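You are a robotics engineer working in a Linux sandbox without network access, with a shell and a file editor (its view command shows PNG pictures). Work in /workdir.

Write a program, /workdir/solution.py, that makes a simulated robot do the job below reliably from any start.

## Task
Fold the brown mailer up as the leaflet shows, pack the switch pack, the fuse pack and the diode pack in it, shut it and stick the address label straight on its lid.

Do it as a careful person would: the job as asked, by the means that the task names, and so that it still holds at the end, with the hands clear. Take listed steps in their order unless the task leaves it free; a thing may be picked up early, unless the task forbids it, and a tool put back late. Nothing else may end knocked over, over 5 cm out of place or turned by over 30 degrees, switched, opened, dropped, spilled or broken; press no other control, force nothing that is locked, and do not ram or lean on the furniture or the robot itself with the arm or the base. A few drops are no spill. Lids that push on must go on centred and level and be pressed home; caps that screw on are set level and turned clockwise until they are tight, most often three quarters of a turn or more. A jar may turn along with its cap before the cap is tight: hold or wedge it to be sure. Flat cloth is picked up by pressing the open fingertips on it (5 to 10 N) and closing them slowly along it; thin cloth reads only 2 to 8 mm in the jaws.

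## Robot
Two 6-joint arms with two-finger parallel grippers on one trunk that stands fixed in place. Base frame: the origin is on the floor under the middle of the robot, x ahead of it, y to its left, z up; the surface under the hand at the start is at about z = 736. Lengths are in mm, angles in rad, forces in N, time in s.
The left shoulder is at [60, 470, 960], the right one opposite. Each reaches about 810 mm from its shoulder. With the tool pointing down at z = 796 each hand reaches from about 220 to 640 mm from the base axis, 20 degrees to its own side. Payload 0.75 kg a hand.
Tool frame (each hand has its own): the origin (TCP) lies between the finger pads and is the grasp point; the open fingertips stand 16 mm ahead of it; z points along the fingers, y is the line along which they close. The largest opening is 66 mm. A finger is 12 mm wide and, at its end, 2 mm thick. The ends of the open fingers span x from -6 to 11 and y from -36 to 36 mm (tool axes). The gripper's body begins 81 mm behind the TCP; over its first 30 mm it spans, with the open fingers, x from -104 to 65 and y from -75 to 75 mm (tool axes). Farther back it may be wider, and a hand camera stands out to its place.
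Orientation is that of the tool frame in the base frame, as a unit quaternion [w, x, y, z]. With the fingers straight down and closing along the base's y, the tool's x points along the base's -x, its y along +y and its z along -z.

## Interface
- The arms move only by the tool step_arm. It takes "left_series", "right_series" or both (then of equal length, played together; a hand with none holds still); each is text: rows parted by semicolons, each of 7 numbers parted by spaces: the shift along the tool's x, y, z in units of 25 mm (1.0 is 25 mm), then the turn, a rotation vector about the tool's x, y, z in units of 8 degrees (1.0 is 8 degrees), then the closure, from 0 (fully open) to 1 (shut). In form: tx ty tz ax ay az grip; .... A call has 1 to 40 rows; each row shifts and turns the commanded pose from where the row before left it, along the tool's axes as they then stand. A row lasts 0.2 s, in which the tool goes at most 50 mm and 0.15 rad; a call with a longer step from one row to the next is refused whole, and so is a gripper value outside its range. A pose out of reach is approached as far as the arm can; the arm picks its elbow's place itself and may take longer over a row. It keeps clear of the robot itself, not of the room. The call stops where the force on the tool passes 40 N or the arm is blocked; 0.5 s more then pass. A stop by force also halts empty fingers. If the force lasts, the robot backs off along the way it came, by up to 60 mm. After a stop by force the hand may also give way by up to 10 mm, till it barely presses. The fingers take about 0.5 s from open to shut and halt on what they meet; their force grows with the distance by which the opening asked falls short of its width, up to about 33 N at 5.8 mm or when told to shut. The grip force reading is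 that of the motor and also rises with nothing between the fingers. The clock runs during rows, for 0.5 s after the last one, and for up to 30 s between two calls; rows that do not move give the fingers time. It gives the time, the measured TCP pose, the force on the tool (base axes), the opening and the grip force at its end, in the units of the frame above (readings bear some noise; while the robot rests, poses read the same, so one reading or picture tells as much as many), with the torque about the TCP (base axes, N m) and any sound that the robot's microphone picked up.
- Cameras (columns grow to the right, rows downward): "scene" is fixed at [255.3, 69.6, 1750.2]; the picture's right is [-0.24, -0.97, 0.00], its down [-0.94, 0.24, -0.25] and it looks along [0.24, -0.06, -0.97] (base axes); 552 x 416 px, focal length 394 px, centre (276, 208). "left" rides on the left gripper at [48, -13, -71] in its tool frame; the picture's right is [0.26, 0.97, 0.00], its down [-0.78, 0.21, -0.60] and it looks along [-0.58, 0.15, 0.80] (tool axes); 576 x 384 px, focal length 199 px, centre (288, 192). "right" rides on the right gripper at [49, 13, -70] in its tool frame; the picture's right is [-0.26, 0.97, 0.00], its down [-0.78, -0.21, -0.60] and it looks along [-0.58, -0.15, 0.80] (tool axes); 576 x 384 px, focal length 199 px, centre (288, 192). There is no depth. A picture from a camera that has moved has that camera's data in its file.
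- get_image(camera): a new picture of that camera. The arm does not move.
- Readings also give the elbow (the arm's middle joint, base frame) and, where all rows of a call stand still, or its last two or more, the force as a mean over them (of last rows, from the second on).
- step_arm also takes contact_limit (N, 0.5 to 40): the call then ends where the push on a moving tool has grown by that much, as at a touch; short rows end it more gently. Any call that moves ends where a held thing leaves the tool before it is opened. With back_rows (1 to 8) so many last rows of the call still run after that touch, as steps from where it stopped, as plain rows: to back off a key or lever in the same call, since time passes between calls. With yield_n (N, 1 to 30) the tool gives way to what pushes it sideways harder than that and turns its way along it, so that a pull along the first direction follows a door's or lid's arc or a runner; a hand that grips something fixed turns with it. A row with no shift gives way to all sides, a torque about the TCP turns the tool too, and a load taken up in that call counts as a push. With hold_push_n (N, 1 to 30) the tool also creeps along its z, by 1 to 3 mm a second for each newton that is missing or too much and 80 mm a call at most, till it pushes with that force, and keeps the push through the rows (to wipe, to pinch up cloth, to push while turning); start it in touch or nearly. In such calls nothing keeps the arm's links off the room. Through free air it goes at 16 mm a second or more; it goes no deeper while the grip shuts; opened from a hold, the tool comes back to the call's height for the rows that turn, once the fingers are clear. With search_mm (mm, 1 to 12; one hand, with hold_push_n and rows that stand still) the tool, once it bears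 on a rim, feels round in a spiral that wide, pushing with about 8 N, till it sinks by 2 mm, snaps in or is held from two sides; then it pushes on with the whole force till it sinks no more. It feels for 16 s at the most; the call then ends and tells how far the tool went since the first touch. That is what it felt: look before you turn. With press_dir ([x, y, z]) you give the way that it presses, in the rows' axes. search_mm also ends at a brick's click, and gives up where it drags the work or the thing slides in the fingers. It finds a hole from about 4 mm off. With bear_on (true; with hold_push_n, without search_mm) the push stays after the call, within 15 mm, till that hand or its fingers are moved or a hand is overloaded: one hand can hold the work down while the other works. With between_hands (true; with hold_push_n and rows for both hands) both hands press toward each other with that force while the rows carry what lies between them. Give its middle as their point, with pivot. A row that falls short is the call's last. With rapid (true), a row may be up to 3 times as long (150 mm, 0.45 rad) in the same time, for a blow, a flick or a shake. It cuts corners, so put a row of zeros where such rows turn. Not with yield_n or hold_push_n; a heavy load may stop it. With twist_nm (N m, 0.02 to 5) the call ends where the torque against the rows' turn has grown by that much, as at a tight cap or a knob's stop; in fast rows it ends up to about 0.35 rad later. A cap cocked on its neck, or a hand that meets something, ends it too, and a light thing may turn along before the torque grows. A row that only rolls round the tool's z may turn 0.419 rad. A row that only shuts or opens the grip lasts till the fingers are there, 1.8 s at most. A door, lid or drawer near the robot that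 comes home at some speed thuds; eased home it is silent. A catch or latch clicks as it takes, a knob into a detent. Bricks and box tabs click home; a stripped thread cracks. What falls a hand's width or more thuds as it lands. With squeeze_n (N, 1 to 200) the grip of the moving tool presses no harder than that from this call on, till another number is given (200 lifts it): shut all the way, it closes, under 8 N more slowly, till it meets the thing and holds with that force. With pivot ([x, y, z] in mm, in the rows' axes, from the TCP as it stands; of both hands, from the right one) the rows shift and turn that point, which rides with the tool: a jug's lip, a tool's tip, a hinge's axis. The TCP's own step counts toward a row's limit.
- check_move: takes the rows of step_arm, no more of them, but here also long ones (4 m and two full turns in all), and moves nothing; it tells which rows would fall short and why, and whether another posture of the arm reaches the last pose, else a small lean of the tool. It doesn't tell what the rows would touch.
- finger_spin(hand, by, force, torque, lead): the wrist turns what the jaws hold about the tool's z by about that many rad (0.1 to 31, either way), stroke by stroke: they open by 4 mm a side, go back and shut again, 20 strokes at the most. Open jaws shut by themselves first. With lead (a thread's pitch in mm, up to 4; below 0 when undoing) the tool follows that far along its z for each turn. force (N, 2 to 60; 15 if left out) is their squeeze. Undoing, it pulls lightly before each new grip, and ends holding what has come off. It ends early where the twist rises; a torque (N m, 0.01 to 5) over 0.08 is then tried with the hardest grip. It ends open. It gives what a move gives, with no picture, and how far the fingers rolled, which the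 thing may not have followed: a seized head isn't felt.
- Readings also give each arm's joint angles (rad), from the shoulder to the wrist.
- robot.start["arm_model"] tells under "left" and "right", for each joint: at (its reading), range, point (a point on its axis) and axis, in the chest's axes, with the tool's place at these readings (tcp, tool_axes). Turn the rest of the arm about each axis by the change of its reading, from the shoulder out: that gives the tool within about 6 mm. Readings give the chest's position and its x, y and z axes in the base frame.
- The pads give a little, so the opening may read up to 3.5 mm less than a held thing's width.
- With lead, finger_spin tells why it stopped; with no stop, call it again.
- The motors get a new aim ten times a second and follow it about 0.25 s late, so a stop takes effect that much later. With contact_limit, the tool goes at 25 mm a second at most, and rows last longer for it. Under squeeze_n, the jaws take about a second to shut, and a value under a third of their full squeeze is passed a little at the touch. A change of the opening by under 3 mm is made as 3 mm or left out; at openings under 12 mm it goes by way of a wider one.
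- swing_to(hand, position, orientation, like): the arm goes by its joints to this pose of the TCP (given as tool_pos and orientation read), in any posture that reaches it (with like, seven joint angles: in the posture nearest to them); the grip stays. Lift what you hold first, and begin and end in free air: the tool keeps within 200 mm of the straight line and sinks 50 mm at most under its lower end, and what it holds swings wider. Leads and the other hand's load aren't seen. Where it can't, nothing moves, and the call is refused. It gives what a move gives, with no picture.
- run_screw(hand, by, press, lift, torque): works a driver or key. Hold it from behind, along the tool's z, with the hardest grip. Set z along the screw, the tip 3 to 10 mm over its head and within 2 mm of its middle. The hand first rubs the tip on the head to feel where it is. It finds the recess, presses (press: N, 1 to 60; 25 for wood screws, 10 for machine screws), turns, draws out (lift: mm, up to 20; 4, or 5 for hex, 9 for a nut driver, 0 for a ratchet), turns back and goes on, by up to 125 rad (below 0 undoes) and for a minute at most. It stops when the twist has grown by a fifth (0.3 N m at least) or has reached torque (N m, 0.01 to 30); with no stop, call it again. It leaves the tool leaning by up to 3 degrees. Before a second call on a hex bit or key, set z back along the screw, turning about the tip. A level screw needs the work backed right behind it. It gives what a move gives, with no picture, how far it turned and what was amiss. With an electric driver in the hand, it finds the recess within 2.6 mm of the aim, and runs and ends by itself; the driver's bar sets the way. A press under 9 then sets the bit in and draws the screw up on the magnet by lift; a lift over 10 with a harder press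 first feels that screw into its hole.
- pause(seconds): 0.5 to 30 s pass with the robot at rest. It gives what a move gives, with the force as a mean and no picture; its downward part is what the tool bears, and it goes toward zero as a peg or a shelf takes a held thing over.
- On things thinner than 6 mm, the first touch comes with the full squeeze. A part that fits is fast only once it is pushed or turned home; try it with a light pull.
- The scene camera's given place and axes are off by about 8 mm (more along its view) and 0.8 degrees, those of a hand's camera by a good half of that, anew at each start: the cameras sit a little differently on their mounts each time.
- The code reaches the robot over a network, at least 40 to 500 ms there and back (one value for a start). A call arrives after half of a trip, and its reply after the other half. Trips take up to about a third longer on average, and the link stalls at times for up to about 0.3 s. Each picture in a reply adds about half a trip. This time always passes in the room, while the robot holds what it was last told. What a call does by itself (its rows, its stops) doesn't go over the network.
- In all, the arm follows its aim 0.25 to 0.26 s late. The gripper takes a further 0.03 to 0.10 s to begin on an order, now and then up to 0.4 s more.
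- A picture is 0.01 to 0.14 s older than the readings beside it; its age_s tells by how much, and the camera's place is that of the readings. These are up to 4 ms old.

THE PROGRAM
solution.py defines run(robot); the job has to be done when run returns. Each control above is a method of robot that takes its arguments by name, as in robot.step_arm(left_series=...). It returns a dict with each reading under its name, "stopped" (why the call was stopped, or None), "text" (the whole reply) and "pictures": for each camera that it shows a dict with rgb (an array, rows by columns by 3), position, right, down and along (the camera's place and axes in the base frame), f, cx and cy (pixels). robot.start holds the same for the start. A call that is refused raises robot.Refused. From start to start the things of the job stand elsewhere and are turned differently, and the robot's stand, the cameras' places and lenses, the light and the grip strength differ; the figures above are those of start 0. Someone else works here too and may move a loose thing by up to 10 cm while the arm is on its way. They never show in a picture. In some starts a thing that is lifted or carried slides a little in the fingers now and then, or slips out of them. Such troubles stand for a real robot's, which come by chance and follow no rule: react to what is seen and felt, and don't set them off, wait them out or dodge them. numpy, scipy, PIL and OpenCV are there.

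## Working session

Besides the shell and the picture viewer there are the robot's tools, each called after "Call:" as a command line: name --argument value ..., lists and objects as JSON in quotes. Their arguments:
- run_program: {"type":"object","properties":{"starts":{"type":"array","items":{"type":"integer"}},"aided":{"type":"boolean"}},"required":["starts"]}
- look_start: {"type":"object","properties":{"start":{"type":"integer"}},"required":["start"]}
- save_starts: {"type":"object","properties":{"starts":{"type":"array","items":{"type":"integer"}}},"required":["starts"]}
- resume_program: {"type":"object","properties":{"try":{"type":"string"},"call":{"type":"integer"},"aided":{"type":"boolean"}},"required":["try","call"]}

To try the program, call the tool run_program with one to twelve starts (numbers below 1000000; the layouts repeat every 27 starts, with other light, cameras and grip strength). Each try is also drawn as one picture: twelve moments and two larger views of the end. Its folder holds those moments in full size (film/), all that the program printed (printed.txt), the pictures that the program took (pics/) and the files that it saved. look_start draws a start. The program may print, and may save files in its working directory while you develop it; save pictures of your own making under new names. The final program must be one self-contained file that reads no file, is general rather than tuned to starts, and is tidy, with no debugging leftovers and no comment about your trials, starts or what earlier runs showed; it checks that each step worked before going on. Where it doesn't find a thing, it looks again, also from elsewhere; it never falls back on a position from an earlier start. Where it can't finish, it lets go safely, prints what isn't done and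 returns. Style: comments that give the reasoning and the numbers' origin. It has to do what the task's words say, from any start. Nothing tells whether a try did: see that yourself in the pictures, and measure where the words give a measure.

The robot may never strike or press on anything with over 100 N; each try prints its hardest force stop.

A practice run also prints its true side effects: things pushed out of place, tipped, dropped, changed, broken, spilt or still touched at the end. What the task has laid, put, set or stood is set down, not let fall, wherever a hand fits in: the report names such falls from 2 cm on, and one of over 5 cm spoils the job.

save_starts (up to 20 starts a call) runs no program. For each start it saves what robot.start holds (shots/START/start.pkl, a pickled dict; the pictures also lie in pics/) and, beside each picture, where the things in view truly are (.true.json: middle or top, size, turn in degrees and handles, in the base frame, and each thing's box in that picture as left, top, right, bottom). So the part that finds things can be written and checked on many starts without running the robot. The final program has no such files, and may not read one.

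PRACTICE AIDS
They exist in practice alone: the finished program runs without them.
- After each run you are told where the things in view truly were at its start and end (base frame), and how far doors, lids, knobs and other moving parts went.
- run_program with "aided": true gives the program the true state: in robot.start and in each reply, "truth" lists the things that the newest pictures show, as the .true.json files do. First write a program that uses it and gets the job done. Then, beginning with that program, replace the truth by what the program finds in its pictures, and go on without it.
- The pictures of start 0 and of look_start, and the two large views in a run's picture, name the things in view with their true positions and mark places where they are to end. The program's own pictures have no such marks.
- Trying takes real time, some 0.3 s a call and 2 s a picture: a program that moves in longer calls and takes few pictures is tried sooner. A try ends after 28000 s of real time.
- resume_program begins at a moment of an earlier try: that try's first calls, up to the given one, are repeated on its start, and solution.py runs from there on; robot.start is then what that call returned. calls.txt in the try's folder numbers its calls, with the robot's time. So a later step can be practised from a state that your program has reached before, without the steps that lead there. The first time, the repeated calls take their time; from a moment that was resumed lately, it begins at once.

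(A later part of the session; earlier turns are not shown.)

Call:
run_program --starts '[0,2,3,6]' --aided true

```text
start 0: the program crashed; ended at 437 s after 189 calls; force stops 0; side effects: none; picture: runs/048_start0/film.png
truly, at the start (base frame, mm): brown mailer middle [406.0, -111.0, 738.0], turned -129.0 degrees; switch pack middle [404.0, 105.0, 744.0], turned 122.0 degrees; brown mailer inside top [410.0, -113.0, 739.0], turned -129.0 degrees; fuse pack middle [424.0, 185.0, 744.0], turned -158.0 degrees; diode pack middle [598.0, 109.0, 744.0], turned -28.0 degrees; address label middle [674.0, 129.0, 812.0], turned -113.0 degrees; brown mailer right front ear middle [279.0, -139.0, 738.0], turned to -0.0 degrees (shut 90.0, open 0.0); brown mailer front wall middle [342.0, -59.0, 738.0], turned to 0.0 degrees (shut 90.0, open 0.0); brown mailer right outer wall middle [334.0, -200.0, 738.0], turned to -0.0 degrees (shut 90.0, open 0.0); brown mailer right wall top middle [312.0, -228.0, 738.0], turned to -0.0 degrees (shut 90.0, open 0.0); brown mailer left front ear middle [407.0, 20.0, 738.0], turned to -0.0 degrees (shut 90.0, open 0.0); brown mailer right inner wall middle [291.0, -254.0, 738.0], turned to -0.0 degrees (shut 90.0, open 0.0); brown mailer right back ear middle [405.0, -242.0, 738.0], turned to 0.0 degrees (shut 90.0, open 0.0); brown mailer back wall middle [471.0, -163.0, 738.0], turned to -0.0 degrees (shut 90.0, open 0.0); brown mailer left outer wall middle [479.0, -21.0, 738.0], turned to -0.0 degrees (shut 90.0, open 0.0); brown mailer left wall top middle [501.0, 6.0, 738.0], turned to -0.0 degrees (shut 90.0, open 0.0)
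truly, at the end (base frame, mm): brown mailer middle [392.0, -102.0, 738.0], turned -126.0 degrees; switch pack middle [404.0, 105.0, 744.0], turned 122.0 degrees; brown mailer inside top [396.0, -104.0, 739.0], turned -126.0 degrees; fuse pack middle [424.0, 185.0, 744.0], turned -158.0 degrees; diode pack middle [598.0, 109.0, 744.0], turned -28.0 degrees; address label middle [674.0, 129.0, 812.0], turned -113.0 degrees; brown mailer right back ear middle [398.0, -232.0, 741.0], turned to 9.3 degrees (shut 90.0, open 0.0); brown mailer right outer wall middle [325.0, -195.0, 738.0], turned to 0.1 degrees (shut 90.0, open 0.0); brown mailer right lid wing middle [469.0, -275.0, 738.0], turned to 0.2 degrees (shut 90.0, open 0.0); brown mailer right wall top middle [304.0, -223.0, 738.0], turned to -0.2 degrees (shut 90.0, open 0.0); brown mailer back wall middle [460.0, -150.0, 738.0], turned to -0.0 degrees (shut 90.0, open 0.0); brown mailer right inner wall middle [284.0, -250.0, 738.0], turned to 0.2 degrees (shut 90.0, open 0.0); brown mailer lid middle [525.0, -198.0, 738.0], turned to 0.1 degrees (shut 90.0, open 0.0); brown mailer right front ear middle [266.0, -137.0, 738.0], turned to 0.0 degrees (shut 90.0, open 0.0); brown mailer front wall middle [325.0, -53.0, 738.0], turned to -0.0 degrees (shut 90.0, open 0.0); brown mailer tuck flap middle [588.0, -244.0, 738.0], turned to 0.0 degrees (shut 90.0, open 0.0)
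truly, parts that move: brown mailer right front ear turns from 90 (shut) to 0 (open) degrees: -0 at the start, -0 to -0 on the way, 0 at the end; brown mailer front wall turns from 90 (shut) to 0 (open) degrees: 0 at the start, 0 to 0 on the way, -0 at the end; brown mailer right outer wall turns from 90 (shut) to 0 (open) degrees: -0 at the start, -0 to 0.1 on the way, 0.1 at the end; brown mailer right wall top turns from 90 (shut) to 0 (open) degrees: -0 at the start, -0.2 to -0 on the way, -0.2 at the end; brown mailer left front ear turns from 90 (shut) to 0 (open) degrees: -0 at the start, -0 to 0.1 on the way, 0 at the end; brown mailer right inner wall turns from 90 (shut) to 0 (open) degrees: -0 at the start, -0 to 0.4 on the way, 0.2 at the end; brown mailer right back ear turns from 90 (shut) to 0 (open) degrees: 0 at the start, 0 to 33.5 on the way, 9.3 at the end; brown mailer back wall turns from 90 (shut) to 0 (open) degrees: -0 at the start, -0 to 0.1 on the way, -0 at the end
test

start 2: the program crashed; ended at 302 s after 135 calls; force stops 0; side effects: none; picture: runs/048_start2/film.png
truly, at the start (base frame, mm): brown mailer middle [334.0, -116.0, 747.0], turned -86.0 degrees; switch pack middle [418.0, 158.0, 754.0], turned 167.0 degrees; brown mailer inside top [338.0, -116.0, 749.0], turned -86.0 degrees; fuse pack middle [510.0, 154.0, 754.0], turned 154.0 degrees; diode pack middle [340.0, 193.0, 754.0], turned -176.0 degrees; address label middle [586.0, 145.0, 821.0], turned -88.0 degrees; brown mailer back wall middle [417.0, -110.0, 747.0], turned to -0.0 degrees (shut 90.0, open 0.0); brown mailer front wall middle [251.0, -123.0, 747.0], turned to 0.0 degrees (shut 90.0, open 0.0); brown mailer left outer wall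 middle [325.0, -2.0, 747.0], turned to -0.0 degrees (shut 90.0, open 0.0); brown mailer left back ear middle [407.0, -8.0, 747.0], turned to 0.0 degrees (shut 90.0, open 0.0); brown mailer left front ear middle [244.0, -21.0, 747.0], turned to -0.0 degrees (shut 90.0, open 0.0); brown mailer left wall top middle [322.0, 33.0, 747.0], turned to -0.0 degrees (shut 90.0, open 0.0); brown mailer right outer wall middle [343.0, -231.0, 747.0], turned to -0.0 degrees (shut 90.0, open 0.0); brown mailer right back ear middle [423.0, -212.0, 747.0], turned to 0.0 degrees (shut 90.0, open 0.0); brown mailer right front ear middle [260.0, -225.0, 747.0], turned to -0.0 degrees (shut 90.0, open 0.0); brown mailer lid middle [498.0, -104.0, 747.0], turned to -0.0 degrees (shut 90.0, open 0.0)
truly, at the end (base frame, mm): brown mailer middle [335.0, -134.0, 747.0], turned -84.0 degrees; switch pack middle [418.0, 158.0, 754.0], turned 167.0 degrees; brown mailer inside top [339.0, -134.0, 749.0], turned -84.0 degrees; fuse pack middle [510.0, 154.0, 754.0], turned 154.0 degrees; diode pack middle [340.0, 193.0, 754.0], turned -176.0 degrees; address label middle [586.0, 145.0, 821.0], turned -88.0 degrees; brown mailer left back ear middle [404.0, -23.0, 751.0], turned to 8.9 degrees (shut 90.0, open 0.0); brown mailer left outer wall middle [322.0, -20.0, 747.0], turned to 0.0 degrees (shut 90.0, open 0.0); brown mailer left lid wing middle [487.0, -21.0, 747.0], turned to 0.1 degrees (shut 90.0, open 0.0); brown mailer back wall middle [417.0, -125.0, 747.0], turned to -0.0 degrees (shut 90.0, open 0.0); brown mailer left wall top middle [318.0, 15.0, 747.0], turned to -0.1 degrees (shut 90.0, open 0.0); brown mailer left inner wall middle [314.0, 48.0, 753.0], turned to 10.8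 degrees (shut 90.0, open 0.0); brown mailer lid middle [498.0, -116.0, 747.0], turned to 0.0 degrees (shut 90.0, open 0.0); brown mailer left front ear middle [242.0, -42.0, 752.0], turned to 11.5 degrees (shut 90.0, open 0.0); brown mailer tuck flap middle [575.0, -107.0, 748.0], turned to 0.1 degrees (shut 90.0, open 0.0); brown mailer front wall middle [252.0, -143.0, 747.0], turned to 0.0 degrees (shut 90.0, open 0.0)
truly, parts that move: brown mailer back wall turns from 90 (shut) to 0 (open) degrees: -0 at the start, -0 to -0 on the way, -0 at the end; brown mailer front wall turns from 90 (shut) to 0 (open) degrees: 0 at the start, 0 to 0 on the way, 0 at the end; brown mailer left outer wall turns from 90 (shut) to 0 (open) degrees: -0 at the start, -0.1 to -0 on the way, 0 at the end; brown mailer left back ear turns from 90 (shut) to 0 (open) degrees: 0 at the start, 0 to 33.7 on the way, 8.9 at the end; brown mailer left front ear turns from 90 (shut) to 0 (open) degrees: -0 at the start, -0 to 33.7 on the way, 11.5 at the end; brown mailer left wall top turns from 90 (shut) to 0 (open) degrees: -0 at the start, -0.1 to 3.5 on the way, -0.1 at the end; brown mailer right outer wall turns from 90 (shut) to 0 (open) degrees: -0 at the start, -0.1 to -0 on the way, 0 at the end; brown mailer right back ear turns from 90 (shut) to 0 (open) degrees: 0 at the start, 0 to 33.6 on the way, 11.2 at the end
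test

start 3: the program crashed; ended at 358 s after 159 calls; force stops 0; side effects: none; picture: runs/048_start3/film.png
truly, at the start (base frame, mm): brown mailer middle [373.0, -90.0, 737.0], turned 127.0 degrees; switch pack middle [294.0, 248.0, 743.0], turned -71.0 degrees; brown mailer inside top [370.0, -92.0, 738.0], turned 127.0 degrees; fuse pack middle [308.0, 144.0, 743.0], turned -93.0 degrees; diode pack middle [429.0, 169.0, 743.0], turned 143.0 degrees; address label middle [493.0, 155.0, 811.0], turned -92.0 degrees; label feeder middle [553.0, 153.0, 773.0], turned -92.0 degrees; brown mailer right outer wall middle [304.0, 2.0, 737.0], turned to -0.0 degrees (shut 90.0, open 0.0); brown mailer right back ear middle [246.0, -57.0, 737.0], turned to 0.0 degrees (shut 90.0, open 0.0); brown mailer right wall top middle [283.0, 30.0, 737.0], turned to -0.0 degrees (shut 90.0, open 0.0); brown mailer right inner wall middle [262.0, 57.0, 737.0], turned to -0.0 degrees (shut 90.0, open 0.0); brown mailer back wall middle [307.0, -140.0, 737.0], turned to -0.0 degrees (shut 90.0, open 0.0); brown mailer right front ear middle [376.0, 41.0, 737.0], turned to -0.0 degrees (shut 90.0, open 0.0); brown mailer right lid wing middle [185.0, -113.0, 737.0], turned to 0.0 degrees (shut 90.0, open 0.0); brown mailer front wall middle [439.0, -40.0, 737.0], turned to 0.0 degrees (shut 90.0, open 0.0); brown mailer lid middle [242.0, -189.0, 737.0], turned to -0.0 degrees (shut 90.0, open 0.0)
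truly, at the end (base frame, mm): brown mailer middle [378.0, -73.0, 737.0], turned 127.0 degrees; switch pack middle [294.0, 248.0, 743.0], turned -71.0 degrees; brown mailer inside top [375.0, -76.0, 738.0], turned 127.0 degrees; fuse pack middle [309.0, 145.0, 743.0], turned -93.0 degrees; diode pack middle [429.0, 169.0, 743.0], turned 143.0 degrees; address label middle [493.0, 155.0, 811.0], turned -92.0 degrees; brown mailer left back ear middle [373.0, -204.0, 741.0], turned to 11.6 degrees (shut 90.0, open 0.0); brown mailer left lid wing middle [303.0, -247.0, 742.0], turned to 11.5 degrees (shut 90.0, open 0.0); brown mailer left outer wall middle [447.0, -165.0, 737.0], turned to 0.0 degrees (shut 90.0, open 0.0); brown mailer back wall middle [311.0, -123.0, 737.0], turned to -0.0 degrees (shut 90.0, open 0.0); brown mailer left wall top middle [467.0, -193.0, 737.0], turned to -0.1 degrees (shut 90.0, open 0.0); brown mailer left inner wall middle [487.0, -220.0, 743.0], turned to 10.6 degrees (shut 90.0, open 0.0); brown mailer lid middle [246.0, -171.0, 737.0], turned to 0.0 degrees (shut 90.0, open 0.0); brown mailer left front ear middle [504.0, -106.0, 742.0], turned to 12.2 degrees (shut 90.0, open 0.0); brown mailer tuck flap middle [184.0, -218.0, 737.0], turned to 0.1 degrees (shut 90.0, open 0.0); brown mailer front wall middle [444.0, -24.0, 737.0], turned to 0.0 degrees (shut 90.0, open 0.0)
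truly, parts that move: brown mailer right outer wall turns from 90 (shut) to 0 (open) degrees: -0 at the start, -0.1 to -0 on the way, 0 at the end; brown mailer right back ear turns from 90 (shut) to 0 (open) degrees: 0 at the start, 0 to 34 on the way, 11.9 at the end; brown mailer right wall top turns from 90 (shut) to 0 (open) degrees: -0 at the start, -0.2 to 1.3 on the way, 0 at the end; brown mailer right inner wall turns from 90 (shut) to 0 (open) degrees: -0 at the start, -0 to 32.6 on the way, 11 at the end; brown mailer back wall turns from 90 (shut) to 0 (open) degrees: -0 at the start, -0 to -0 on the way, -0 at the end; brown mailer right front ear turns from 90 (shut) to 0 (open) degrees: -0 at the start, -0 to 33.7 on the way, 11.8 at the end; brown mailer right lid wing turns from 90 (shut) to 0 (open) degrees: 0 at the start, 0 to 0.1 on the way, 0.1 at the end; brown mailer front wall turns from 90 (shut) to 0 (open) degrees: 0 at the start, -0.1 to 0 on the way, 0 at the end
test

start 6: the program crashed; ended at 464 s after 192 calls; force stops 0; side effects: none; picture: runs/048_start6/film.png
truly, at the start (base frame, mm): brown mailer middle [338.0, -195.0, 736.0], turned -117.0 degrees; switch pack middle [288.0, 94.0, 742.0], turned 85.0 degrees; brown mailer inside top [341.0, -197.0, 737.0], turned -117.0 degrees; fuse pack middle [426.0, 105.0, 742.0], turned 38.0 degrees; diode pack middle [302.0, 19.0, 742.0], turned -14.0 degrees; address label middle [504.0, 43.0, 810.0], turned -66.0 degrees; brown mailer back wall middle [411.0, -233.0, 736.0], turned to -0.0 degrees (shut 90.0, open 0.0); brown mailer left inner wall middle [422.0, -32.0, 736.0], turned to -0.0 degrees (shut 90.0, open 0.0); brown mailer lid middle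 [484.0, -271.0, 736.0], turned to -0.0 degrees (shut 90.0, open 0.0); brown mailer left front ear middle [313.0, -67.0, 736.0], turned to -0.0 degrees (shut 90.0, open 0.0); brown mailer right back ear middle [363.0, -324.0, 736.0], turned to 0.0 degrees (shut 90.0, open 0.0); brown mailer left wall top middle [407.0, -62.0, 736.0], turned to -0.0 degrees (shut 90.0, open 0.0); brown mailer right lid wing middle [440.0, -355.0, 736.0], turned to 0.0 degrees (shut 90.0, open 0.0); label feeder middle [559.0, 68.0, 772.0], turned -66.0 degrees; brown mailer left back ear middle [457.0, -142.0, 736.0], turned to 0.0 degrees (shut 90.0, open 0.0); brown mailer left outer wall middle [391.0, -93.0, 736.0], turned to -0.0 degrees (shut 90.0, open 0.0)
truly, at the end (base frame, mm): brown mailer middle [348.0, -186.0, 736.0], turned -112.0 degrees; switch pack middle [288.0, 94.0, 742.0], turned 85.0 degrees; brown mailer inside top [352.0, -187.0, 737.0], turned -112.0 degrees; fuse pack middle [426.0, 105.0, 742.0], turned 38.0 degrees; diode pack middle [302.0, 19.0, 742.0], turned -14.0 degrees; address label middle [504.0, 43.0, 810.0], turned -66.0 degrees; brown mailer left back ear middle [462.0, -121.0, 740.0], turned to 9.2 degrees (shut 90.0, open 0.0); brown mailer left lid wing middle [536.0, -158.0, 736.0], turned to 0.1 degrees (shut 90.0, open 0.0); brown mailer left outer wall middle [391.0, -79.0, 736.0], turned to 0.1 degrees (shut 90.0, open 0.0); brown mailer back wall middle [425.0, -217.0, 736.0], turned to -0.0 degrees (shut 90.0, open 0.0); brown mailer left wall top middle [404.0, -47.0, 736.0], turned to -0.0 degrees (shut 90.0, open 0.0); brown mailer left inner wall middle [416.0, -16.0, 742.0], turned to 11.4 degrees (shut 90.0, open 0.0); brown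 mailer lid middle [501.0, -247.0, 736.0], turned to 0.0 degrees (shut 90.0, open 0.0); brown mailer left front ear middle [310.0, -61.0, 741.0], turned to 12.4 degrees (shut 90.0, open 0.0); brown mailer tuck flap middle [573.0, -275.0, 736.0], turned to 0.1 degrees (shut 90.0, open 0.0); brown mailer front wall middle [271.0, -155.0, 736.0], turned to -0.0 degrees (shut 90.0, open 0.0)
truly, parts that move: brown mailer back wall turns from 90 (shut) to 0 (open) degrees: -0 at the start, -0 to -0 on the way, -0 at the end; brown mailer left inner wall turns from 90 (shut) to 0 (open) degrees: -0 at the start, -0 to 33.1 on the way, 11.4 at the end; brown mailer lid turns from 90 (shut) to 0 (open) degrees: -0 at the start, -0.1 to -0 on the way, 0 at the end; brown mailer left front ear turns from 90 (shut) to 0 (open) degrees: -0 at the start, -0 to 34.4 on the way, 12.4 at the end; brown mailer right back ear turns from 90 (shut) to 0 (open) degrees: 0 at the start, 0 to 33.8 on the way, 11.9 at the end; brown mailer left wall top turns from 90 (shut) to 0 (open) degrees: -0 at the start, -0.2 to 0.2 on the way, -0 at the end; brown mailer right lid wing turns from 90 (shut) to 0 (open) degrees: 0 at the start, 0 to 33.6 on the way, 11.9 at the end; brown mailer left back ear turns from 90 (shut) to 0 (open) degrees: 0 at the start, 0 to 33.9 on the way, 9.2 at the end
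test
```

```bash
cd /workdir && W=500 ./lg.sh | cut -d' ' -f2-
```

```text
048_start0
117s scatter 0.5526558315012442 (404.4,-109.3)/-128.8 735.8537587148267 M[406, -111, 738]/-129/0 
146s F R@[-25,-58,3] az-180 el90 r360 57.8 g56.2 s6 a0| g47.9 s0 a0| -0
166s F R@[-25,-58,3] az-180 el90 r360 57.8 g56.2 s9 a0| g48.3 s0 a0| -0
190s tuck R@[25,221,3] az-0 el90 r180 52.2 g50.5 s7 a0| g41.8 s0 a0| -0
212s tuck R@[25,221,3] az-0 el90 r180 52.2 g50.2 s9 a0| g42.6 s0 a0| -0
237s Ri R@[160,25,3] az-90 el70 r180 57.0 g56.2 s6 a0| g47.9 s1 a0| 0
260s Ri R@[160,25,3] az-90 el70 r180 57.0 g54.3 s6 a0| g47.9 s0 a0| 0
285s Li L@[-160,-25,3] az-90 el70 r180 57.0 g56.6 s9 a0| g55.9 s6 a11| g55.9 s6 a22| g55.9 s6 a32| 11
310s Rw R@[79,174,3] az-90 el90 r360 48.6 g49.0 s8 a0| g40.3 s0 a0| 0
331s Rw R@[79,174,3] az-90 el90 r360 48.6 g49.4 s9 a0| g40.3 s2 a0| 0
357s LFe L@[-87,-81,3] az-90 el70 r0 42.5 g41.0 s8 a-0| g34.2 s1 a0| 0
384s LFe L@[-87,-81,3] az-90 el70 r180 42.5 g41.8 s8 a0| g34.6 s0 a0| 0
414s RBe R@[87,81,3] az-90 el90 r360 42.5 g41.8 s5 a0| g33.8 s1 a-0| 0
437s RBe R@[87,81,3] az-90 el90 r360 42.5 g44.1 s7 a0| g44.1 s6 a12| g44.1 s6 a23| g44.1 s6 a34| 9
52
048_start2
114s scatter 0.5533381685858496 (330.2,-116.3)/-85.6 746.439649357054 M[334, -116, 747]/-86/0 
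137s Ri R@[160,-25,3] az-90 el90 r180 57.0 g56.5 s7 a0| g56.5 s7 a11| g56.5 s7 a21| g56.5 s6 a32| 10
161s Li L@[-160,-25,3] az90 el90 r360 57.0 g56.8 s6 a0| g56.8 s6 a11| g56.8 s5 a19| g56.5 s10 a31| 11
186s Rw R@[79,174,3] az-90 el70 r360 48.6 g47.5 s7 a0| g47.5 s7 a12| g47.5 s6 a22| g47.5 s7 a33| 11
213s RFe R@[87,-81,3] az90 el70 r0 42.5 g41.2 s6 a-0| g40.0 s8 a11| g32.0 s0 a-0| 0
230s RFe R@[87,-81,3] az90 el70 r0 42.5 g40.5 s6 a0| g34.8 s1 a-0| -0
252s LFe R@[-87,-81,3] az90 el70 r360 42.5 g41.5 s8 a0| g41.5 s8 a12| g41.5 s7 a23| g41.5 s8 a34| 12
277s RBe R@[87,81,3] az-90 el90 r360 42.5 g41.0 s9 a0| g41.0 s8 a12| g41.0 s8 a23| g40.8 s8 a34| 11
302s LBe R@[-87,81,3] az90 el90 r360 42.5 g41.5 s8 a-0| g41.2 s8 a12| g41.2 s8 a23| g41.2 s8 a34| 9
52
048_start3
118s scatter 0.5450447405893238 (374.9,-88.2)/127.1 734.912098710528 M[373, -90, 737]/127/0 
146s F L@[25,-58,3] az-0 el70 r180 57.8 g57.5 s8 a0| g48.9 s0 a0| -0
166s F L@[25,-58,3] az-0 el70 r180 57.8 g57.3 s8 a0| g49.1 s0 a0| -0
191s Ri L@[160,-25,3] az-90 el90 r360 57.0 g58.4 s9 a1| g58.0 s8 a12| g58.0 s8 a22| g57.8 s8 a33| 11
222s Li R@[-160,25,3] az90 el90 r180 57.0 g56.3 s9 a0| g56.3 s9 a12| g56.3 s8 a20| g56.3 s9 a31| 11
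244s Lw R@[-79,174,3] az-90 el70 r0 48.6 g48.3 s8 a0| g48.3 s8 a12| g48.3 s8 a23| g48.3 s8 a34| 12
273s RFe R@[87,-81,3] az90 el70 r180 42.5 g41.4 s8 a-0| g41.4 s7 a12| g41.4 s8 a22| g41.2 s7 a34| 12
304s LFe R@[-87,-81,3] az90 el70 r180 42.5 g42.0 s8 a0| g41.8 s8 a12| g41.6 s7 a23| g41.6 s6 a34| 12
330s RBe R@[87,81,3] az-90 el70 r360 42.5 g43.3 s9 a0| g43.3 s8 a12| g43.3 s9 a23| g43.3 s9 a34| 12
358s LBe R@[-87,81,3] az90 el90 r180 42.5 g41.6 s6 a0| g41.4 s6 a13| g41.4 s6 a23| g41.4 s6 a34| 12
52
048_start6
127s scatter 0.47547353326144826 (337.5,-197.2)/-117.4 734.2975079287356 M[338, -195, 736]/-117/0 
152s F R@[-25,-58,3] az-180 el70 r360 57.8 g55.2 s7 a0| g48.7 s0 a0| -0
173s F R@[-25,-58,3] az-180 el70 r360 57.8 g57.0 s7 a0| g48.7 s0 a0| -0
196s tuck R@[25,221,3] az-0 el90 r180 52.2 g52.1 s7 a0| g42.8 s0 a0| -0
218s tuck R@[25,221,3] az-0 el90 r180 52.2 g51.5 s8 a0| g42.5 s0 a0| 0
244s Ri R@[160,25,3] az90 el70 r0 57.0 g56.7 s8 a0| g54.2 s7 a11| g54.2 s7 a20| g54.2 s8 a31| 10
272s Li R@[-160,-25,3] az-90 el70 r0 57.0 g56.7 s7 a0| g56.7 s7 a12| g56.7 s7 a22| g56.7 s7 a33| 11
296s Rw R@[79,174,3] az-90 el90 r360 48.6 g49.9 s7 a0| g49.6 s7 a12| g49.6 s7 a23| g49.6 s7 a34| 12
335s Lw R@[-79,174,3] az90 el90 r360 48.6 g45.9 s7 a-0| g42.8 s0 a0| g38.8 s0 a0| -0
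358s Lw R@[-79,174,3] az90 el90 r360 48.6 g47.1 s7 a0| g47.1 s7 a12| g38.1 s0 a0| -0
384s LFe R@[-87,-81,3] az90 el70 r360 42.5 g43.7 s7 a0| g43.7 s7 a12| g43.7 s7 a23| g43.7 s8 a34| 12
414s RBe R@[87,81,3] az-90 el90 r360 42.5 g40.3 s7 a0| g32.9 s1 a-0| 0
437s RBe R@[87,81,3] az-90 el90 r360 42.5 g43.1 s8 a0| g43.1 s7 a12| g42.8 s7 a23| g42.8 s7 a34| 12
464s LBe R@[-87,81,3] az90 el90 r360 42.5 g41.9 s7 a-0| g41.9 s7 a12| g41.9 s7 a23| g41.9 s8 a34| 9
52
```

```bash
cd /workdir && cat > dev/x_pry.py <<'E'
ROWS=[]
def trial(b,name,el,inset,N,S,P,depth,speed,yaw,clear,N2):
    rig=b.rig; st=prying(b.shape,name,(25,-25),14)
    st.ways.cost[:]=4*(abs(-st.ways.axes[:,2,2]-sind(el))>.01)+b.random.uniform(0,1,len(st.ways.cost))
    part,=b.engage(Task([st])); arm=part.arm; out=rotate(b.mailer.pose,PANELS[name].outward); f=part.stroke.ways.finger[part.way]
    hover,down,up,*_=[k._replace(tool=shift(out*(inset-7+clear-2.5)/2)@k.tool,gap=k.gap+7-inset+clear-2.5) for k in b.keys(part)]
    t0=-depth*57.3/down.gap; c=apply(down.tool,fingertip(f,down.gap)); down=down._replace(tool=shift(4.75*abs(sind(yaw))*out)@turn(Z,yaw,c)@down.tool)
    D=lambda t:turn(rotate(b.mailer.pose,hinge_axis(name)),t+2.5,apply(down.tool,fingertip(-f,down.gap))-inset*out-2*Z)@down.tool
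    rig.move(Path(arm).wait(.4,gap=down.gap-8).wait(gap=down.gap).line(shift(7*Z)@D(t0),60)); rig.settle(arm,within=1.5); o={}
    def rec(k):
        g=arm.reading('gripper_width'); h=tipm(b,arm,-f,g); e=tipm(b,arm,f,g); Q=PANELS[name]
        tau=(backward(arm.shoulder,arm.sent)-backward(arm.shoulder,arm.reported())+SAG*sum(arm.torques(l,p*Z,-w*Z) for l,p,w in WEIGHTS))*STIFFNESS
        F=np.linalg.lstsq(np.array([arm.torques(6,TIP,v) for v in (np.cross(out,Z),-out,-Z)]).T,tau,rcond=None)[0]
        o.update({n+k:float(v) for n,v in dict(g=g,s=arm.reading('grip_force'),a=SPY.angles().get(name,-9),dz=h[2]-e[2],h=(h-Q.hinge)@Q.outward,e=(e-Q.hinge)@Q.outward-flap_length(name),Fl=F[0],Fi=F[1],Fn=F[2]).items()})
    try:
        rig.move(Path(arm).line(D(t0),15).wait(.6,push=-N*Z)); rec('0')
        down=down._replace(tool=shift(apply(arm.tool(),fingertip(-f,down.gap))-apply(down.tool,fingertip(-f,down.gap)))@down.tool); arm.trim[:3]=0
        rig.move(Path(arm).line(D(t0),15).wait(gap=down.gap-clear-9).wait(1.0,push=-N*Z-P*out).wait(.4,push=-N2*Z-P*out),squeeze_n=S); rec('1')
        rig.move(Path(arm).line(D(10),speed,fingertip(f,down.gap))); rec('2')
        rig.move(Path(arm).line(D(0),60,fingertip(f,down.gap)))
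    except Setback: pass
    rig.move(Path(arm).wait(push=NO_PUSH).by(6*Z,20,gap=OPEN).line(hover.tool),squeeze_n=200)
    ROWS.append(dict(o,name=name,el=np.degrees(np.arcsin(-part.stroke.ways.axes[part.way,2,2])),lean=float(part.stroke.ways.axes[part.way,2,0]),inset=inset,N=N,N2=N2,S=S,P=P,depth=depth,speed=speed,yaw=yaw,clear=clear,f=f,arm=arm.name,
        radial=float(unit((c-arm.shoulder)*LEVEL)@out),reach=float(norm((c-arm.shoulder)*LEVEL))))
    pickle.dump(ROWS,open('rows.pkl','wb'))
def main(robot):
    b=begin(robot,Handler); r=np.random.default_rng(int(b.mailer.pose[0,3])); u=r.uniform
    for name in ('front wall','tuck'):
        for k in range(2 if 'MOCK' in globals() else 45):
            N=u(10,28)
            try: trial(b,name,r.choice([55,70,90]),u(4,9),N,u(5,15),u(-2,9),u(1.9,3.3),r.choice([6,15,60]),r.choice([0,0,8,-8]),u(1.5,3.5),N*r.choice([1,1,.7]))
            except Setback as e: log(e); b.recover()
E
N=1 ./go.sh x_pry
```

```text
74 172s engage R@[-25,221,3] az-0 el70 r360
```

Call:
run_program --starts '[0,3,6,8]' --aided true

```text
start 0: the program crashed; ended at 2172 s after 1156 calls; force stops 0; side effects: wp box on the floor; picture: runs/049_start0/film.png
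truly, at the start (base frame, mm): brown mailer middle [406.0, -111.0, 738.0], turned -129.0 degrees; switch pack middle [404.0, 105.0, 744.0], turned 122.0 degrees; brown mailer inside top [410.0, -113.0, 739.0], turned -129.0 degrees; fuse pack middle [424.0, 185.0, 744.0], turned -158.0 degrees; diode pack middle [598.0, 109.0, 744.0], turned -28.0 degrees; address label middle [674.0, 129.0, 812.0], turned -113.0 degrees; brown mailer right front ear middle [279.0, -139.0, 738.0], turned to -0.0 degrees (shut 90.0, open 0.0); brown mailer front wall middle [342.0, -59.0, 738.0], turned to 0.0 degrees (shut 90.0, open 0.0); brown mailer right outer wall middle [334.0, -200.0, 738.0], turned to -0.0 degrees (shut 90.0, open 0.0); brown mailer right wall top middle [312.0, -228.0, 738.0], turned to -0.0 degrees (shut 90.0, open 0.0); brown mailer left front ear middle [407.0, 20.0, 738.0], turned to -0.0 degrees (shut 90.0, open 0.0); brown mailer right inner wall middle [291.0, -254.0, 738.0], turned to -0.0 degrees (shut 90.0, open 0.0); brown mailer right back ear middle [405.0, -242.0, 738.0], turned to 0.0 degrees (shut 90.0, open 0.0); brown mailer back wall middle [471.0, -163.0, 738.0], turned to -0.0 degrees (shut 90.0, open 0.0); brown mailer left outer wall middle [479.0, -21.0, 738.0], turned to -0.0 degrees (shut 90.0, open 0.0); brown mailer left wall top middle [501.0, 6.0, 738.0], turned to -0.0 degrees (shut 90.0, open 0.0)
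truly, at the end (base frame, mm): brown mailer middle [115.0, -330.0, 27.0], turned -100.0 degrees; switch pack middle [404.0, 105.0, 744.0], turned 122.0 degrees; fuse pack middle [424.0, 185.0, 744.0], turned -158.0 degrees; diode pack middle [598.0, 109.0, 744.0], turned -28.0 degrees; address label middle [674.0, 129.0, 812.0], turned -113.0 degrees; thumb screw middle [447.0, -608.0, 795.0], turned -99.0 degrees; case cover middle [446.0, -710.0, 796.0], turned -99.0 degrees; thumb screw middle [425.0, -748.0, 795.0], turned -99.0 degrees; grip clip middle [498.0, -682.0, 780.0], turned -99.0 degrees; torch body middle [446.0, -710.0, 773.0], turned -99.0 degrees
truly, parts that move: brown mailer right front ear turns from 90 (shut) to 0 (open) degrees: -0 at the start, -0 to 0.2 on the way, 0.1 at the end; brown mailer front wall turns from 90 (shut) to 0 (open) degrees: 0 at the start, -0.2 to 0 on the way, 0 at the end; brown mailer right outer wall turns from 90 (shut) to 0 (open) degrees: -0 at the start, -0.6 to 0.1 on the way, -0.5 at the end; brown mailer right wall top turns from 90 (shut) to 0 (open) degrees: -0 at the start, -0.1 to -0 on the way, -0.1 at the end; brown mailer left front ear turns from 90 (shut) to 0 (open) degrees: -0 at the start, -0 to 0.2 on the way, 0 at the end; brown mailer right inner wall turns from 90 (shut) to 0 (open) degrees: -0 at the start, -0 to -0 on the way, 0 at the end; brown mailer right back ear turns from 90 (shut) to 0 (open) degrees: 0 at the start, -0.1 to 0 on the way, 0 at the end; brown mailer back wall turns from 90 (shut) to 0 (open) degrees: -0 at the start, -0.1 to -0 on the way, -0 at the end
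test

start 3: the program crashed; ended at 2244 s after 1009 calls; force stops 1, the hardest at 40 N; side effects: none; picture: runs/049_start3/film.png
truly, at the start (base frame, mm): brown mailer middle [373.0, -90.0, 737.0], turned 127.0 degrees; switch pack middle [294.0, 248.0, 743.0], turned -71.0 degrees; brown mailer inside top [370.0, -92.0, 738.0], turned 127.0 degrees; fuse pack middle [308.0, 144.0, 743.0], turned -93.0 degrees; diode pack middle [429.0, 169.0, 743.0], turned 143.0 degrees; address label middle [493.0, 155.0, 811.0], turned -92.0 degrees; label feeder middle [553.0, 153.0, 773.0], turned -92.0 degrees; brown mailer right outer wall middle [304.0, 2.0, 737.0], turned to -0.0 degrees (shut 90.0, open 0.0); brown mailer right back ear middle [246.0, -57.0, 737.0], turned to 0.0 degrees (shut 90.0, open 0.0); brown mailer right wall top middle [283.0, 30.0, 737.0], turned to -0.0 degrees (shut 90.0, open 0.0); brown mailer right inner wall middle [262.0, 57.0, 737.0], turned to -0.0 degrees (shut 90.0, open 0.0); brown mailer back wall middle [307.0, -140.0, 737.0], turned to -0.0 degrees (shut 90.0, open 0.0); brown mailer right front ear middle [376.0, 41.0, 737.0], turned to -0.0 degrees (shut 90.0, open 0.0); brown mailer right lid wing middle [185.0, -113.0, 737.0], turned to 0.0 degrees (shut 90.0, open 0.0); brown mailer front wall middle [439.0, -40.0, 737.0], turned to 0.0 degrees (shut 90.0, open 0.0); brown mailer lid middle [242.0, -189.0, 737.0], turned to -0.0 degrees (shut 90.0, open 0.0)
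truly, at the end (base frame, mm): brown mailer middle [404.0, -20.0, 737.0], turned 171.0 degrees; switch pack middle [294.0, 248.0, 743.0], turned -71.0 degrees; brown mailer inside top [403.0, -24.0, 738.0], turned 171.0 degrees; fuse pack middle [308.0, 144.0, 743.0], turned -93.0 degrees; diode pack middle [429.0, 169.0, 743.0], turned 143.0 degrees; address label middle [493.0, 155.0, 811.0], turned -92.0 degrees; brown mailer tuck flap middle [364.0, -259.0, 737.0], turned to 1.2 degrees (shut 90.0, open 0.0); brown mailer lid middle [377.0, -183.0, 737.0], turned to 0.0 degrees (shut 90.0, open 0.0); brown mailer left lid wing middle [471.0, -198.0, 737.0], turned to 0.1 degrees (shut 90.0, open 0.0); brown mailer right lid wing middle [283.0, -167.0, 737.0], turned to 0.1 degrees (shut 90.0, open 0.0); brown mailer back wall middle [390.0, -102.0, 737.0], turned to -0.0 degrees (shut 90.0, open 0.0); brown mailer left back ear middle [492.0, -118.0, 737.0], turned to 0.0 degrees (shut 90.0, open 0.0); brown mailer right back ear middle [289.0, -84.0, 737.0], turned to 0.1 degrees (shut 90.0, open 0.0); brown mailer left outer wall middle [517.0, -39.0, 737.0], turned to 0.0 degrees (shut 90.0, open 0.0); brown mailer left wall top middle [552.0, -45.0, 737.0], turned to -0.0 degrees (shut 90.0, open 0.0); brown mailer right outer wall middle [291.0, -1.0, 737.0], turned to -0.0 degrees (shut 90.0, open 0.0)
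truly, parts that move: brown mailer right outer wall turns from 90 (shut) to 0 (open) degrees: -0 at the start, -0 to 0.2 on the way, -0 at the end; brown mailer right back ear turns from 90 (shut) to 0 (open) degrees: 0 at the start, 0 to 0.1 on the way, 0.1 at the end; brown mailer right wall top turns from 90 (shut) to 0 (open) degrees: -0 at the start, -0 to -0 on the way, 0 at the end; brown mailer right inner wall turns from 90 (shut) to 0 (open) degrees: -0 at the start, -0 to -0 on the way, 0 at the end; brown mailer back wall turns from 90 (shut) to 0 (open) degrees: -0 at the start, -0.1 to 0.1 on the way, -0 at the end; brown mailer right front ear turns from 90 (shut) to 0 (open) degrees: -0 at the start, -0 to 1.4 on the way, -0 at the end; brown mailer right lid wing turns from 90 (shut) to 0 (open) degrees: 0 at the start, 0 to 0.1 on the way, 0.1 at the end; brown mailer front wall turns from 90 (shut) to 0 (open) degrees: 0 at the start, -0.1 to 12.1 on the way, 0 at the end
test

start 6: the program crashed; ended at 1213 s after 581 calls; force stops 0; side effects: none; picture: runs/049_start6/film.png
truly, at the start (base frame, mm): brown mailer middle [338.0, -195.0, 736.0], turned -117.0 degrees; switch pack middle [288.0, 94.0, 742.0], turned 85.0 degrees; brown mailer inside top [341.0, -197.0, 737.0], turned -117.0 degrees; fuse pack middle [426.0, 105.0, 742.0], turned 38.0 degrees; diode pack middle [302.0, 19.0, 742.0], turned -14.0 degrees; address label middle [504.0, 43.0, 810.0], turned -66.0 degrees; brown mailer back wall middle [411.0, -233.0, 736.0], turned to -0.0 degrees (shut 90.0, open 0.0); brown mailer left inner wall middle [422.0, -32.0, 736.0], turned to -0.0 degrees (shut 90.0, open 0.0); brown mailer lid middle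 [484.0, -271.0, 736.0], turned to -0.0 degrees (shut 90.0, open 0.0); brown mailer left front ear middle [313.0, -67.0, 736.0], turned to -0.0 degrees (shut 90.0, open 0.0); brown mailer right back ear middle [363.0, -324.0, 736.0], turned to 0.0 degrees (shut 90.0, open 0.0); brown mailer left wall top middle [407.0, -62.0, 736.0], turned to -0.0 degrees (shut 90.0, open 0.0); brown mailer right lid wing middle [440.0, -355.0, 736.0], turned to 0.0 degrees (shut 90.0, open 0.0); label feeder middle [559.0, 68.0, 772.0], turned -66.0 degrees; brown mailer left back ear middle [457.0, -142.0, 736.0], turned to 0.0 degrees (shut 90.0, open 0.0); brown mailer left outer wall middle [391.0, -93.0, 736.0], turned to -0.0 degrees (shut 90.0, open 0.0)
truly, at the end (base frame, mm): brown mailer middle [440.0, -304.0, 736.0], turned -115.0 degrees; switch pack middle [288.0, 94.0, 742.0], turned 85.0 degrees; brown mailer inside top [443.0, -305.0, 737.0], turned -115.0 degrees; fuse pack middle [426.0, 105.0, 742.0], turned 38.0 degrees; diode pack middle [302.0, 19.0, 742.0], turned -14.0 degrees; address label middle [504.0, 43.0, 810.0], turned -66.0 degrees; brown mailer right inner wall middle [363.0, -471.0, 736.0], turned to 0.0 degrees (shut 90.0, open 0.0); brown mailer right wall top middle [377.0, -440.0, 736.0], turned to 0.0 degrees (shut 90.0, open 0.0); brown mailer right outer wall middle [392.0, -408.0, 736.0], turned to -0.0 degrees (shut 90.0, open 0.0); brown mailer right front ear middle [323.0, -363.0, 736.0], turned to 0.1 degrees (shut 90.0, open 0.0); brown mailer right back ear middle [471.0, -431.0, 736.0], turned to 0.0 degrees (shut 90.0, open 0.0); thumb screw middle [425.0, -698.0, 793.0], turned -93.0 degrees; brown mailer front wall middle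 [365.0, -269.0, 736.0], turned to 0.0 degrees (shut 90.0, open 0.0); brown mailer right lid wing middle [550.0, -459.0, 736.0], turned to 0.0 degrees (shut 90.0, open 0.0); brown mailer back wall middle [515.0, -338.0, 736.0], turned to -0.0 degrees (shut 90.0, open 0.0); brown mailer lid middle [589.0, -372.0, 736.0], turned to 0.0 degrees (shut 90.0, open 0.0)
truly, parts that move: brown mailer back wall turns from 90 (shut) to 0 (open) degrees: -0 at the start, -0.1 to -0 on the way, -0 at the end; brown mailer left inner wall turns from 90 (shut) to 0 (open) degrees: -0 at the start, -0 to -0 on the way, 0 at the end; brown mailer lid turns from 90 (shut) to 0 (open) degrees: -0 at the start, -0 to -0 on the way, 0 at the end; brown mailer left front ear turns from 90 (shut) to 0 (open) degrees: -0 at the start, -0 to 0.1 on the way, 0.1 at the end; brown mailer right back ear turns from 90 (shut) to 0 (open) degrees: 0 at the start, 0 to 0 on the way, 0 at the end; brown mailer left wall top turns from 90 (shut) to 0 (open) degrees: -0 at the start, -0 to -0 on the way, 0 at the end; brown mailer right lid wing turns from 90 (shut) to 0 (open) degrees: 0 at the start, 0 to 0 on the way, 0 at the end; brown mailer left back ear turns from 90 (shut) to 0 (open) degrees: 0 at the start, 0 to 0 on the way, 0 at the end
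test

start 8: the program crashed; ended at 2181 s after 1027 calls; force stops 2, the hardest at 40 N; side effects: none; picture: runs/049_start8/film.png
truly, at the start (base frame, mm): brown mailer middle [460.0, -242.0, 746.0], turned 3.0 degrees; switch pack middle [305.0, 65.0, 753.0], turned 39.0 degrees; brown mailer inside top [460.0, -238.0, 748.0], turned 3.0 degrees; fuse pack middle [399.0, 77.0, 753.0], turned 27.0 degrees; diode pack middle [413.0, 158.0, 753.0], turned 112.0 degrees; address label middle [541.0, 6.0, 820.0], turned -60.0 degrees; brown mailer left outer wall middle [346.0, -249.0, 746.0], turned to -0.0 degrees (shut 90.0, open 0.0); brown mailer left wall top middle [311.0, -251.0, 746.0], turned to -0.0 degrees (shut 90.0, open 0.0); brown mailer left back ear middle [353.0, -167.0, 746.0], turned to 0.0 degrees (shut 90.0, open 0.0); brown mailer tuck flap middle [446.0, -1.0, 746.0], turned to -0.0 degrees (shut 90.0, open 0.0); brown mailer left inner wall middle [277.0, -253.0, 746.0], turned to -0.0 degrees (shut 90.0, open 0.0); brown mailer left front ear middle [363.0, -330.0, 746.0], turned to -0.0 degrees (shut 90.0, open 0.0); brown mailer back wall middle [456.0, -159.0, 746.0], turned to -0.0 degrees (shut 90.0, open 0.0); brown mailer left lid wing middle [356.0, -84.0, 746.0], turned to 0.0 degrees (shut 90.0, open 0.0); brown mailer front wall middle [465.0, -325.0, 746.0], turned to 0.0 degrees (shut 90.0, open 0.0); brown mailer lid middle [451.0, -78.0, 746.0], turned to -0.0 degrees (shut 90.0, open 0.0)
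truly, at the end (base frame, mm): brown mailer middle [357.0, -423.0, 746.0], turned -13.0 degrees; switch pack middle [305.0, 65.0, 753.0], turned 39.0 degrees; brown mailer inside top [358.0, -419.0, 748.0], turned -13.0 degrees; fuse pack middle [396.0, 77.0, 753.0], turned 13.0 degrees; diode pack middle [422.0, 132.0, 753.0], turned 102.0 degrees; address label middle [541.0, 6.0, 820.0], turned -60.0 degrees; brown mailer tuck flap middle [413.0, -187.0, 746.0], turned to 0.0 degrees (shut 90.0, open 0.0); brown mailer lid middle [395.0, -263.0, 746.0], turned to 0.0 degrees (shut 90.0, open 0.0); brown mailer left lid wing middle [303.0, -241.0, 746.0], turned to 0.2 degrees (shut 90.0, open 0.0); brown mailer right lid wing middle [488.0, -285.0, 746.0], turned to 0.1 degrees (shut 90.0, open 0.0); brown mailer back wall middle [376.0, -342.0, 746.0], turned to -0.0 degrees (shut 90.0, open 0.0); brown mailer left back ear middle [276.0, -320.0, 746.0], turned to 0.1 degrees (shut 90.0, open 0.0); brown mailer right back ear middle [476.0, -367.0, 746.0], turned to 0.1 degrees (shut 90.0, open 0.0); brown mailer left outer wall middle [245.0, -396.0, 746.0], turned to -0.0 degrees (shut 90.0, open 0.0); label feeder middle [593.0, 36.0, 782.0], turned -60.0 degrees; brown mailer left wall top middle [211.0, -388.0, 746.0], turned to -0.1 degrees (shut 90.0, open 0.0)
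truly, parts that move: brown mailer left outer wall turns from 90 (shut) to 0 (open) degrees: -0 at the start, -0 to 0.1 on the way, -0 at the end; brown mailer left wall top turns from 90 (shut) to 0 (open) degrees: -0 at the start, -0.1 to -0 on the way, -0.1 at the end; brown mailer left back ear turns from 90 (shut) to 0 (open) degrees: 0 at the start, 0 to 0.1 on the way, 0.1 at the end; brown mailer tuck flap turns from 90 (shut) to 0 (open) degrees: -0 at the start, -0.4 to 12.5 on the way, 0 at the end; brown mailer left inner wall turns from 90 (shut) to 0 (open) degrees: -0 at the start, -0 to -0 on the way, -0 at the end; brown mailer left front ear turns from 90 (shut) to 0 (open) degrees: -0 at the start, -0 to 0.3 on the way, 0.2 at the end; brown mailer back wall turns from 90 (shut) to 0 (open) degrees: -0 at the start, -0.1 to 0.1 on the way, -0 at the end; brown mailer left lid wing turns from 90 (shut) to 0 (open) degrees: 0 at the start, 0 to 0.2 on the way, 0.2 at the end
test
```

```bash
cd /workdir && cat > dev/st.py <<'E'
import pickle,glob,sys,numpy as np
R=[dict(r,start=int(f.split('start')[1].split('/')[0])) for f in glob.glob(f'/workdir/runs/{sys.argv[1]}*/rows.pkl') for r in pickle.load(open(f,'rb')) if 'a2' in r]
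ok=np.array([r['a2']>7 or (r['a2']==-9 and r['s2']>4) for r in R]); print(len(R),ok.mean())
for r in R: r['slid']=r['g0']-r['e0']-r['g1']; r['lat']=abs(r['Fl1']); r['SN']=r['S']/r['N2']
for k in sys.argv[2:] or 'start name arm f el lean speed yaw inset N N2 S SN P depth clear radial reach dz0 dz1 h1 e0 e1 s1 slid lat Fi1 Fn1'.split():
    v=np.array([r[k] for r in R]); 
    if v.dtype.kind=='f': v=v.round(2)
    if len(set(v))<7: print(k,*[f'{x}:{ok[v==x].sum()}/{(v==x).sum()}' for x in sorted(set(v))])
    else: print(k,*[f'{v[i].mean():.1f}:{ok[i].mean():.2f}' for i in np.array_split(np.argsort(v),5)])
E
python3 dev/st.py 049
```

```text
309 0.1779935275080906
start 0:1/86 3:24/88 6:1/45 8:29/90
name front wall:12/178 tuck:43/131
arm left:8/23 right:47/286
f -1.0:26/147 1.0:29/162
el 55.0:14/98 70.0:18/116 90.0:23/95
lean -0.57:12/24 -0.34:8/34 -0.0:23/95 0.34:10/82 0.57:2/74
speed 6:23/107 15:14/91 60:18/111
yaw -8:2/85 0:41/150 8:12/74
inset 4.5:0.16 5.4:0.26 6.6:0.16 7.7:0.16 8.7:0.15
N 12.1:0.10 15.8:0.16 18.7:0.27 22.4:0.18 26.4:0.18
N2 10.4:0.10 13.7:0.18 16.9:0.18 20.3:0.21 25.7:0.23
S 6.2:0.11 8.1:0.23 10.0:0.32 12.2:0.11 14.0:0.11
SN 0.3:0.18 0.5:0.21 0.6:0.27 0.8:0.15 1.1:0.08
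P -1.1:0.18 1.1:0.19 3.5:0.21 5.7:0.15 7.7:0.16
depth 2.0:0.16 2.3:0.23 2.6:0.23 2.9:0.16 3.2:0.11
clear 1.7:0.19 2.2:0.13 2.6:0.18 3.0:0.23 3.3:0.16
radial -0.6:0.37 -0.4:0.03 -0.1:0.02 0.3:0.03 0.9:0.44
reach 306.4:0.21 378.8:0.08 426.1:0.03 509.5:0.24 585.2:0.33
dz0 2.1:0.21 2.4:0.13 2.6:0.27 2.8:0.11 3.0:0.16
dz1 2.0:0.13 2.3:0.13 2.4:0.26 2.6:0.19 2.8:0.18
h1 5.1:0.32 8.5:0.23 10.4:0.26 12.4:0.06 15.5:0.02
e0 1.4:0.23 2.4:0.29 3.1:0.19 3.6:0.11 4.5:0.07
e1 -7.1:0.05 -2.0:0.11 -0.3:0.26 0.7:0.26 2.4:0.21
s1 1.2:0.00 4.1:0.08 5.9:0.19 7.6:0.26 10.5:0.36
slid 0.1:0.37 1.8:0.37 4.6:0.13 6.7:0.02 8.2:0.00
lat 0.4:0.19 1.1:0.26 2.1:0.15 3.5:0.19 6.8:0.10
Fi1 -3.8:0.19 -0.2:0.23 1.9:0.15 4.0:0.11 7.2:0.21
Fn1 4.6:0.11 14.1:0.24 18.2:0.18 21.4:0.15 29.5:0.21
```

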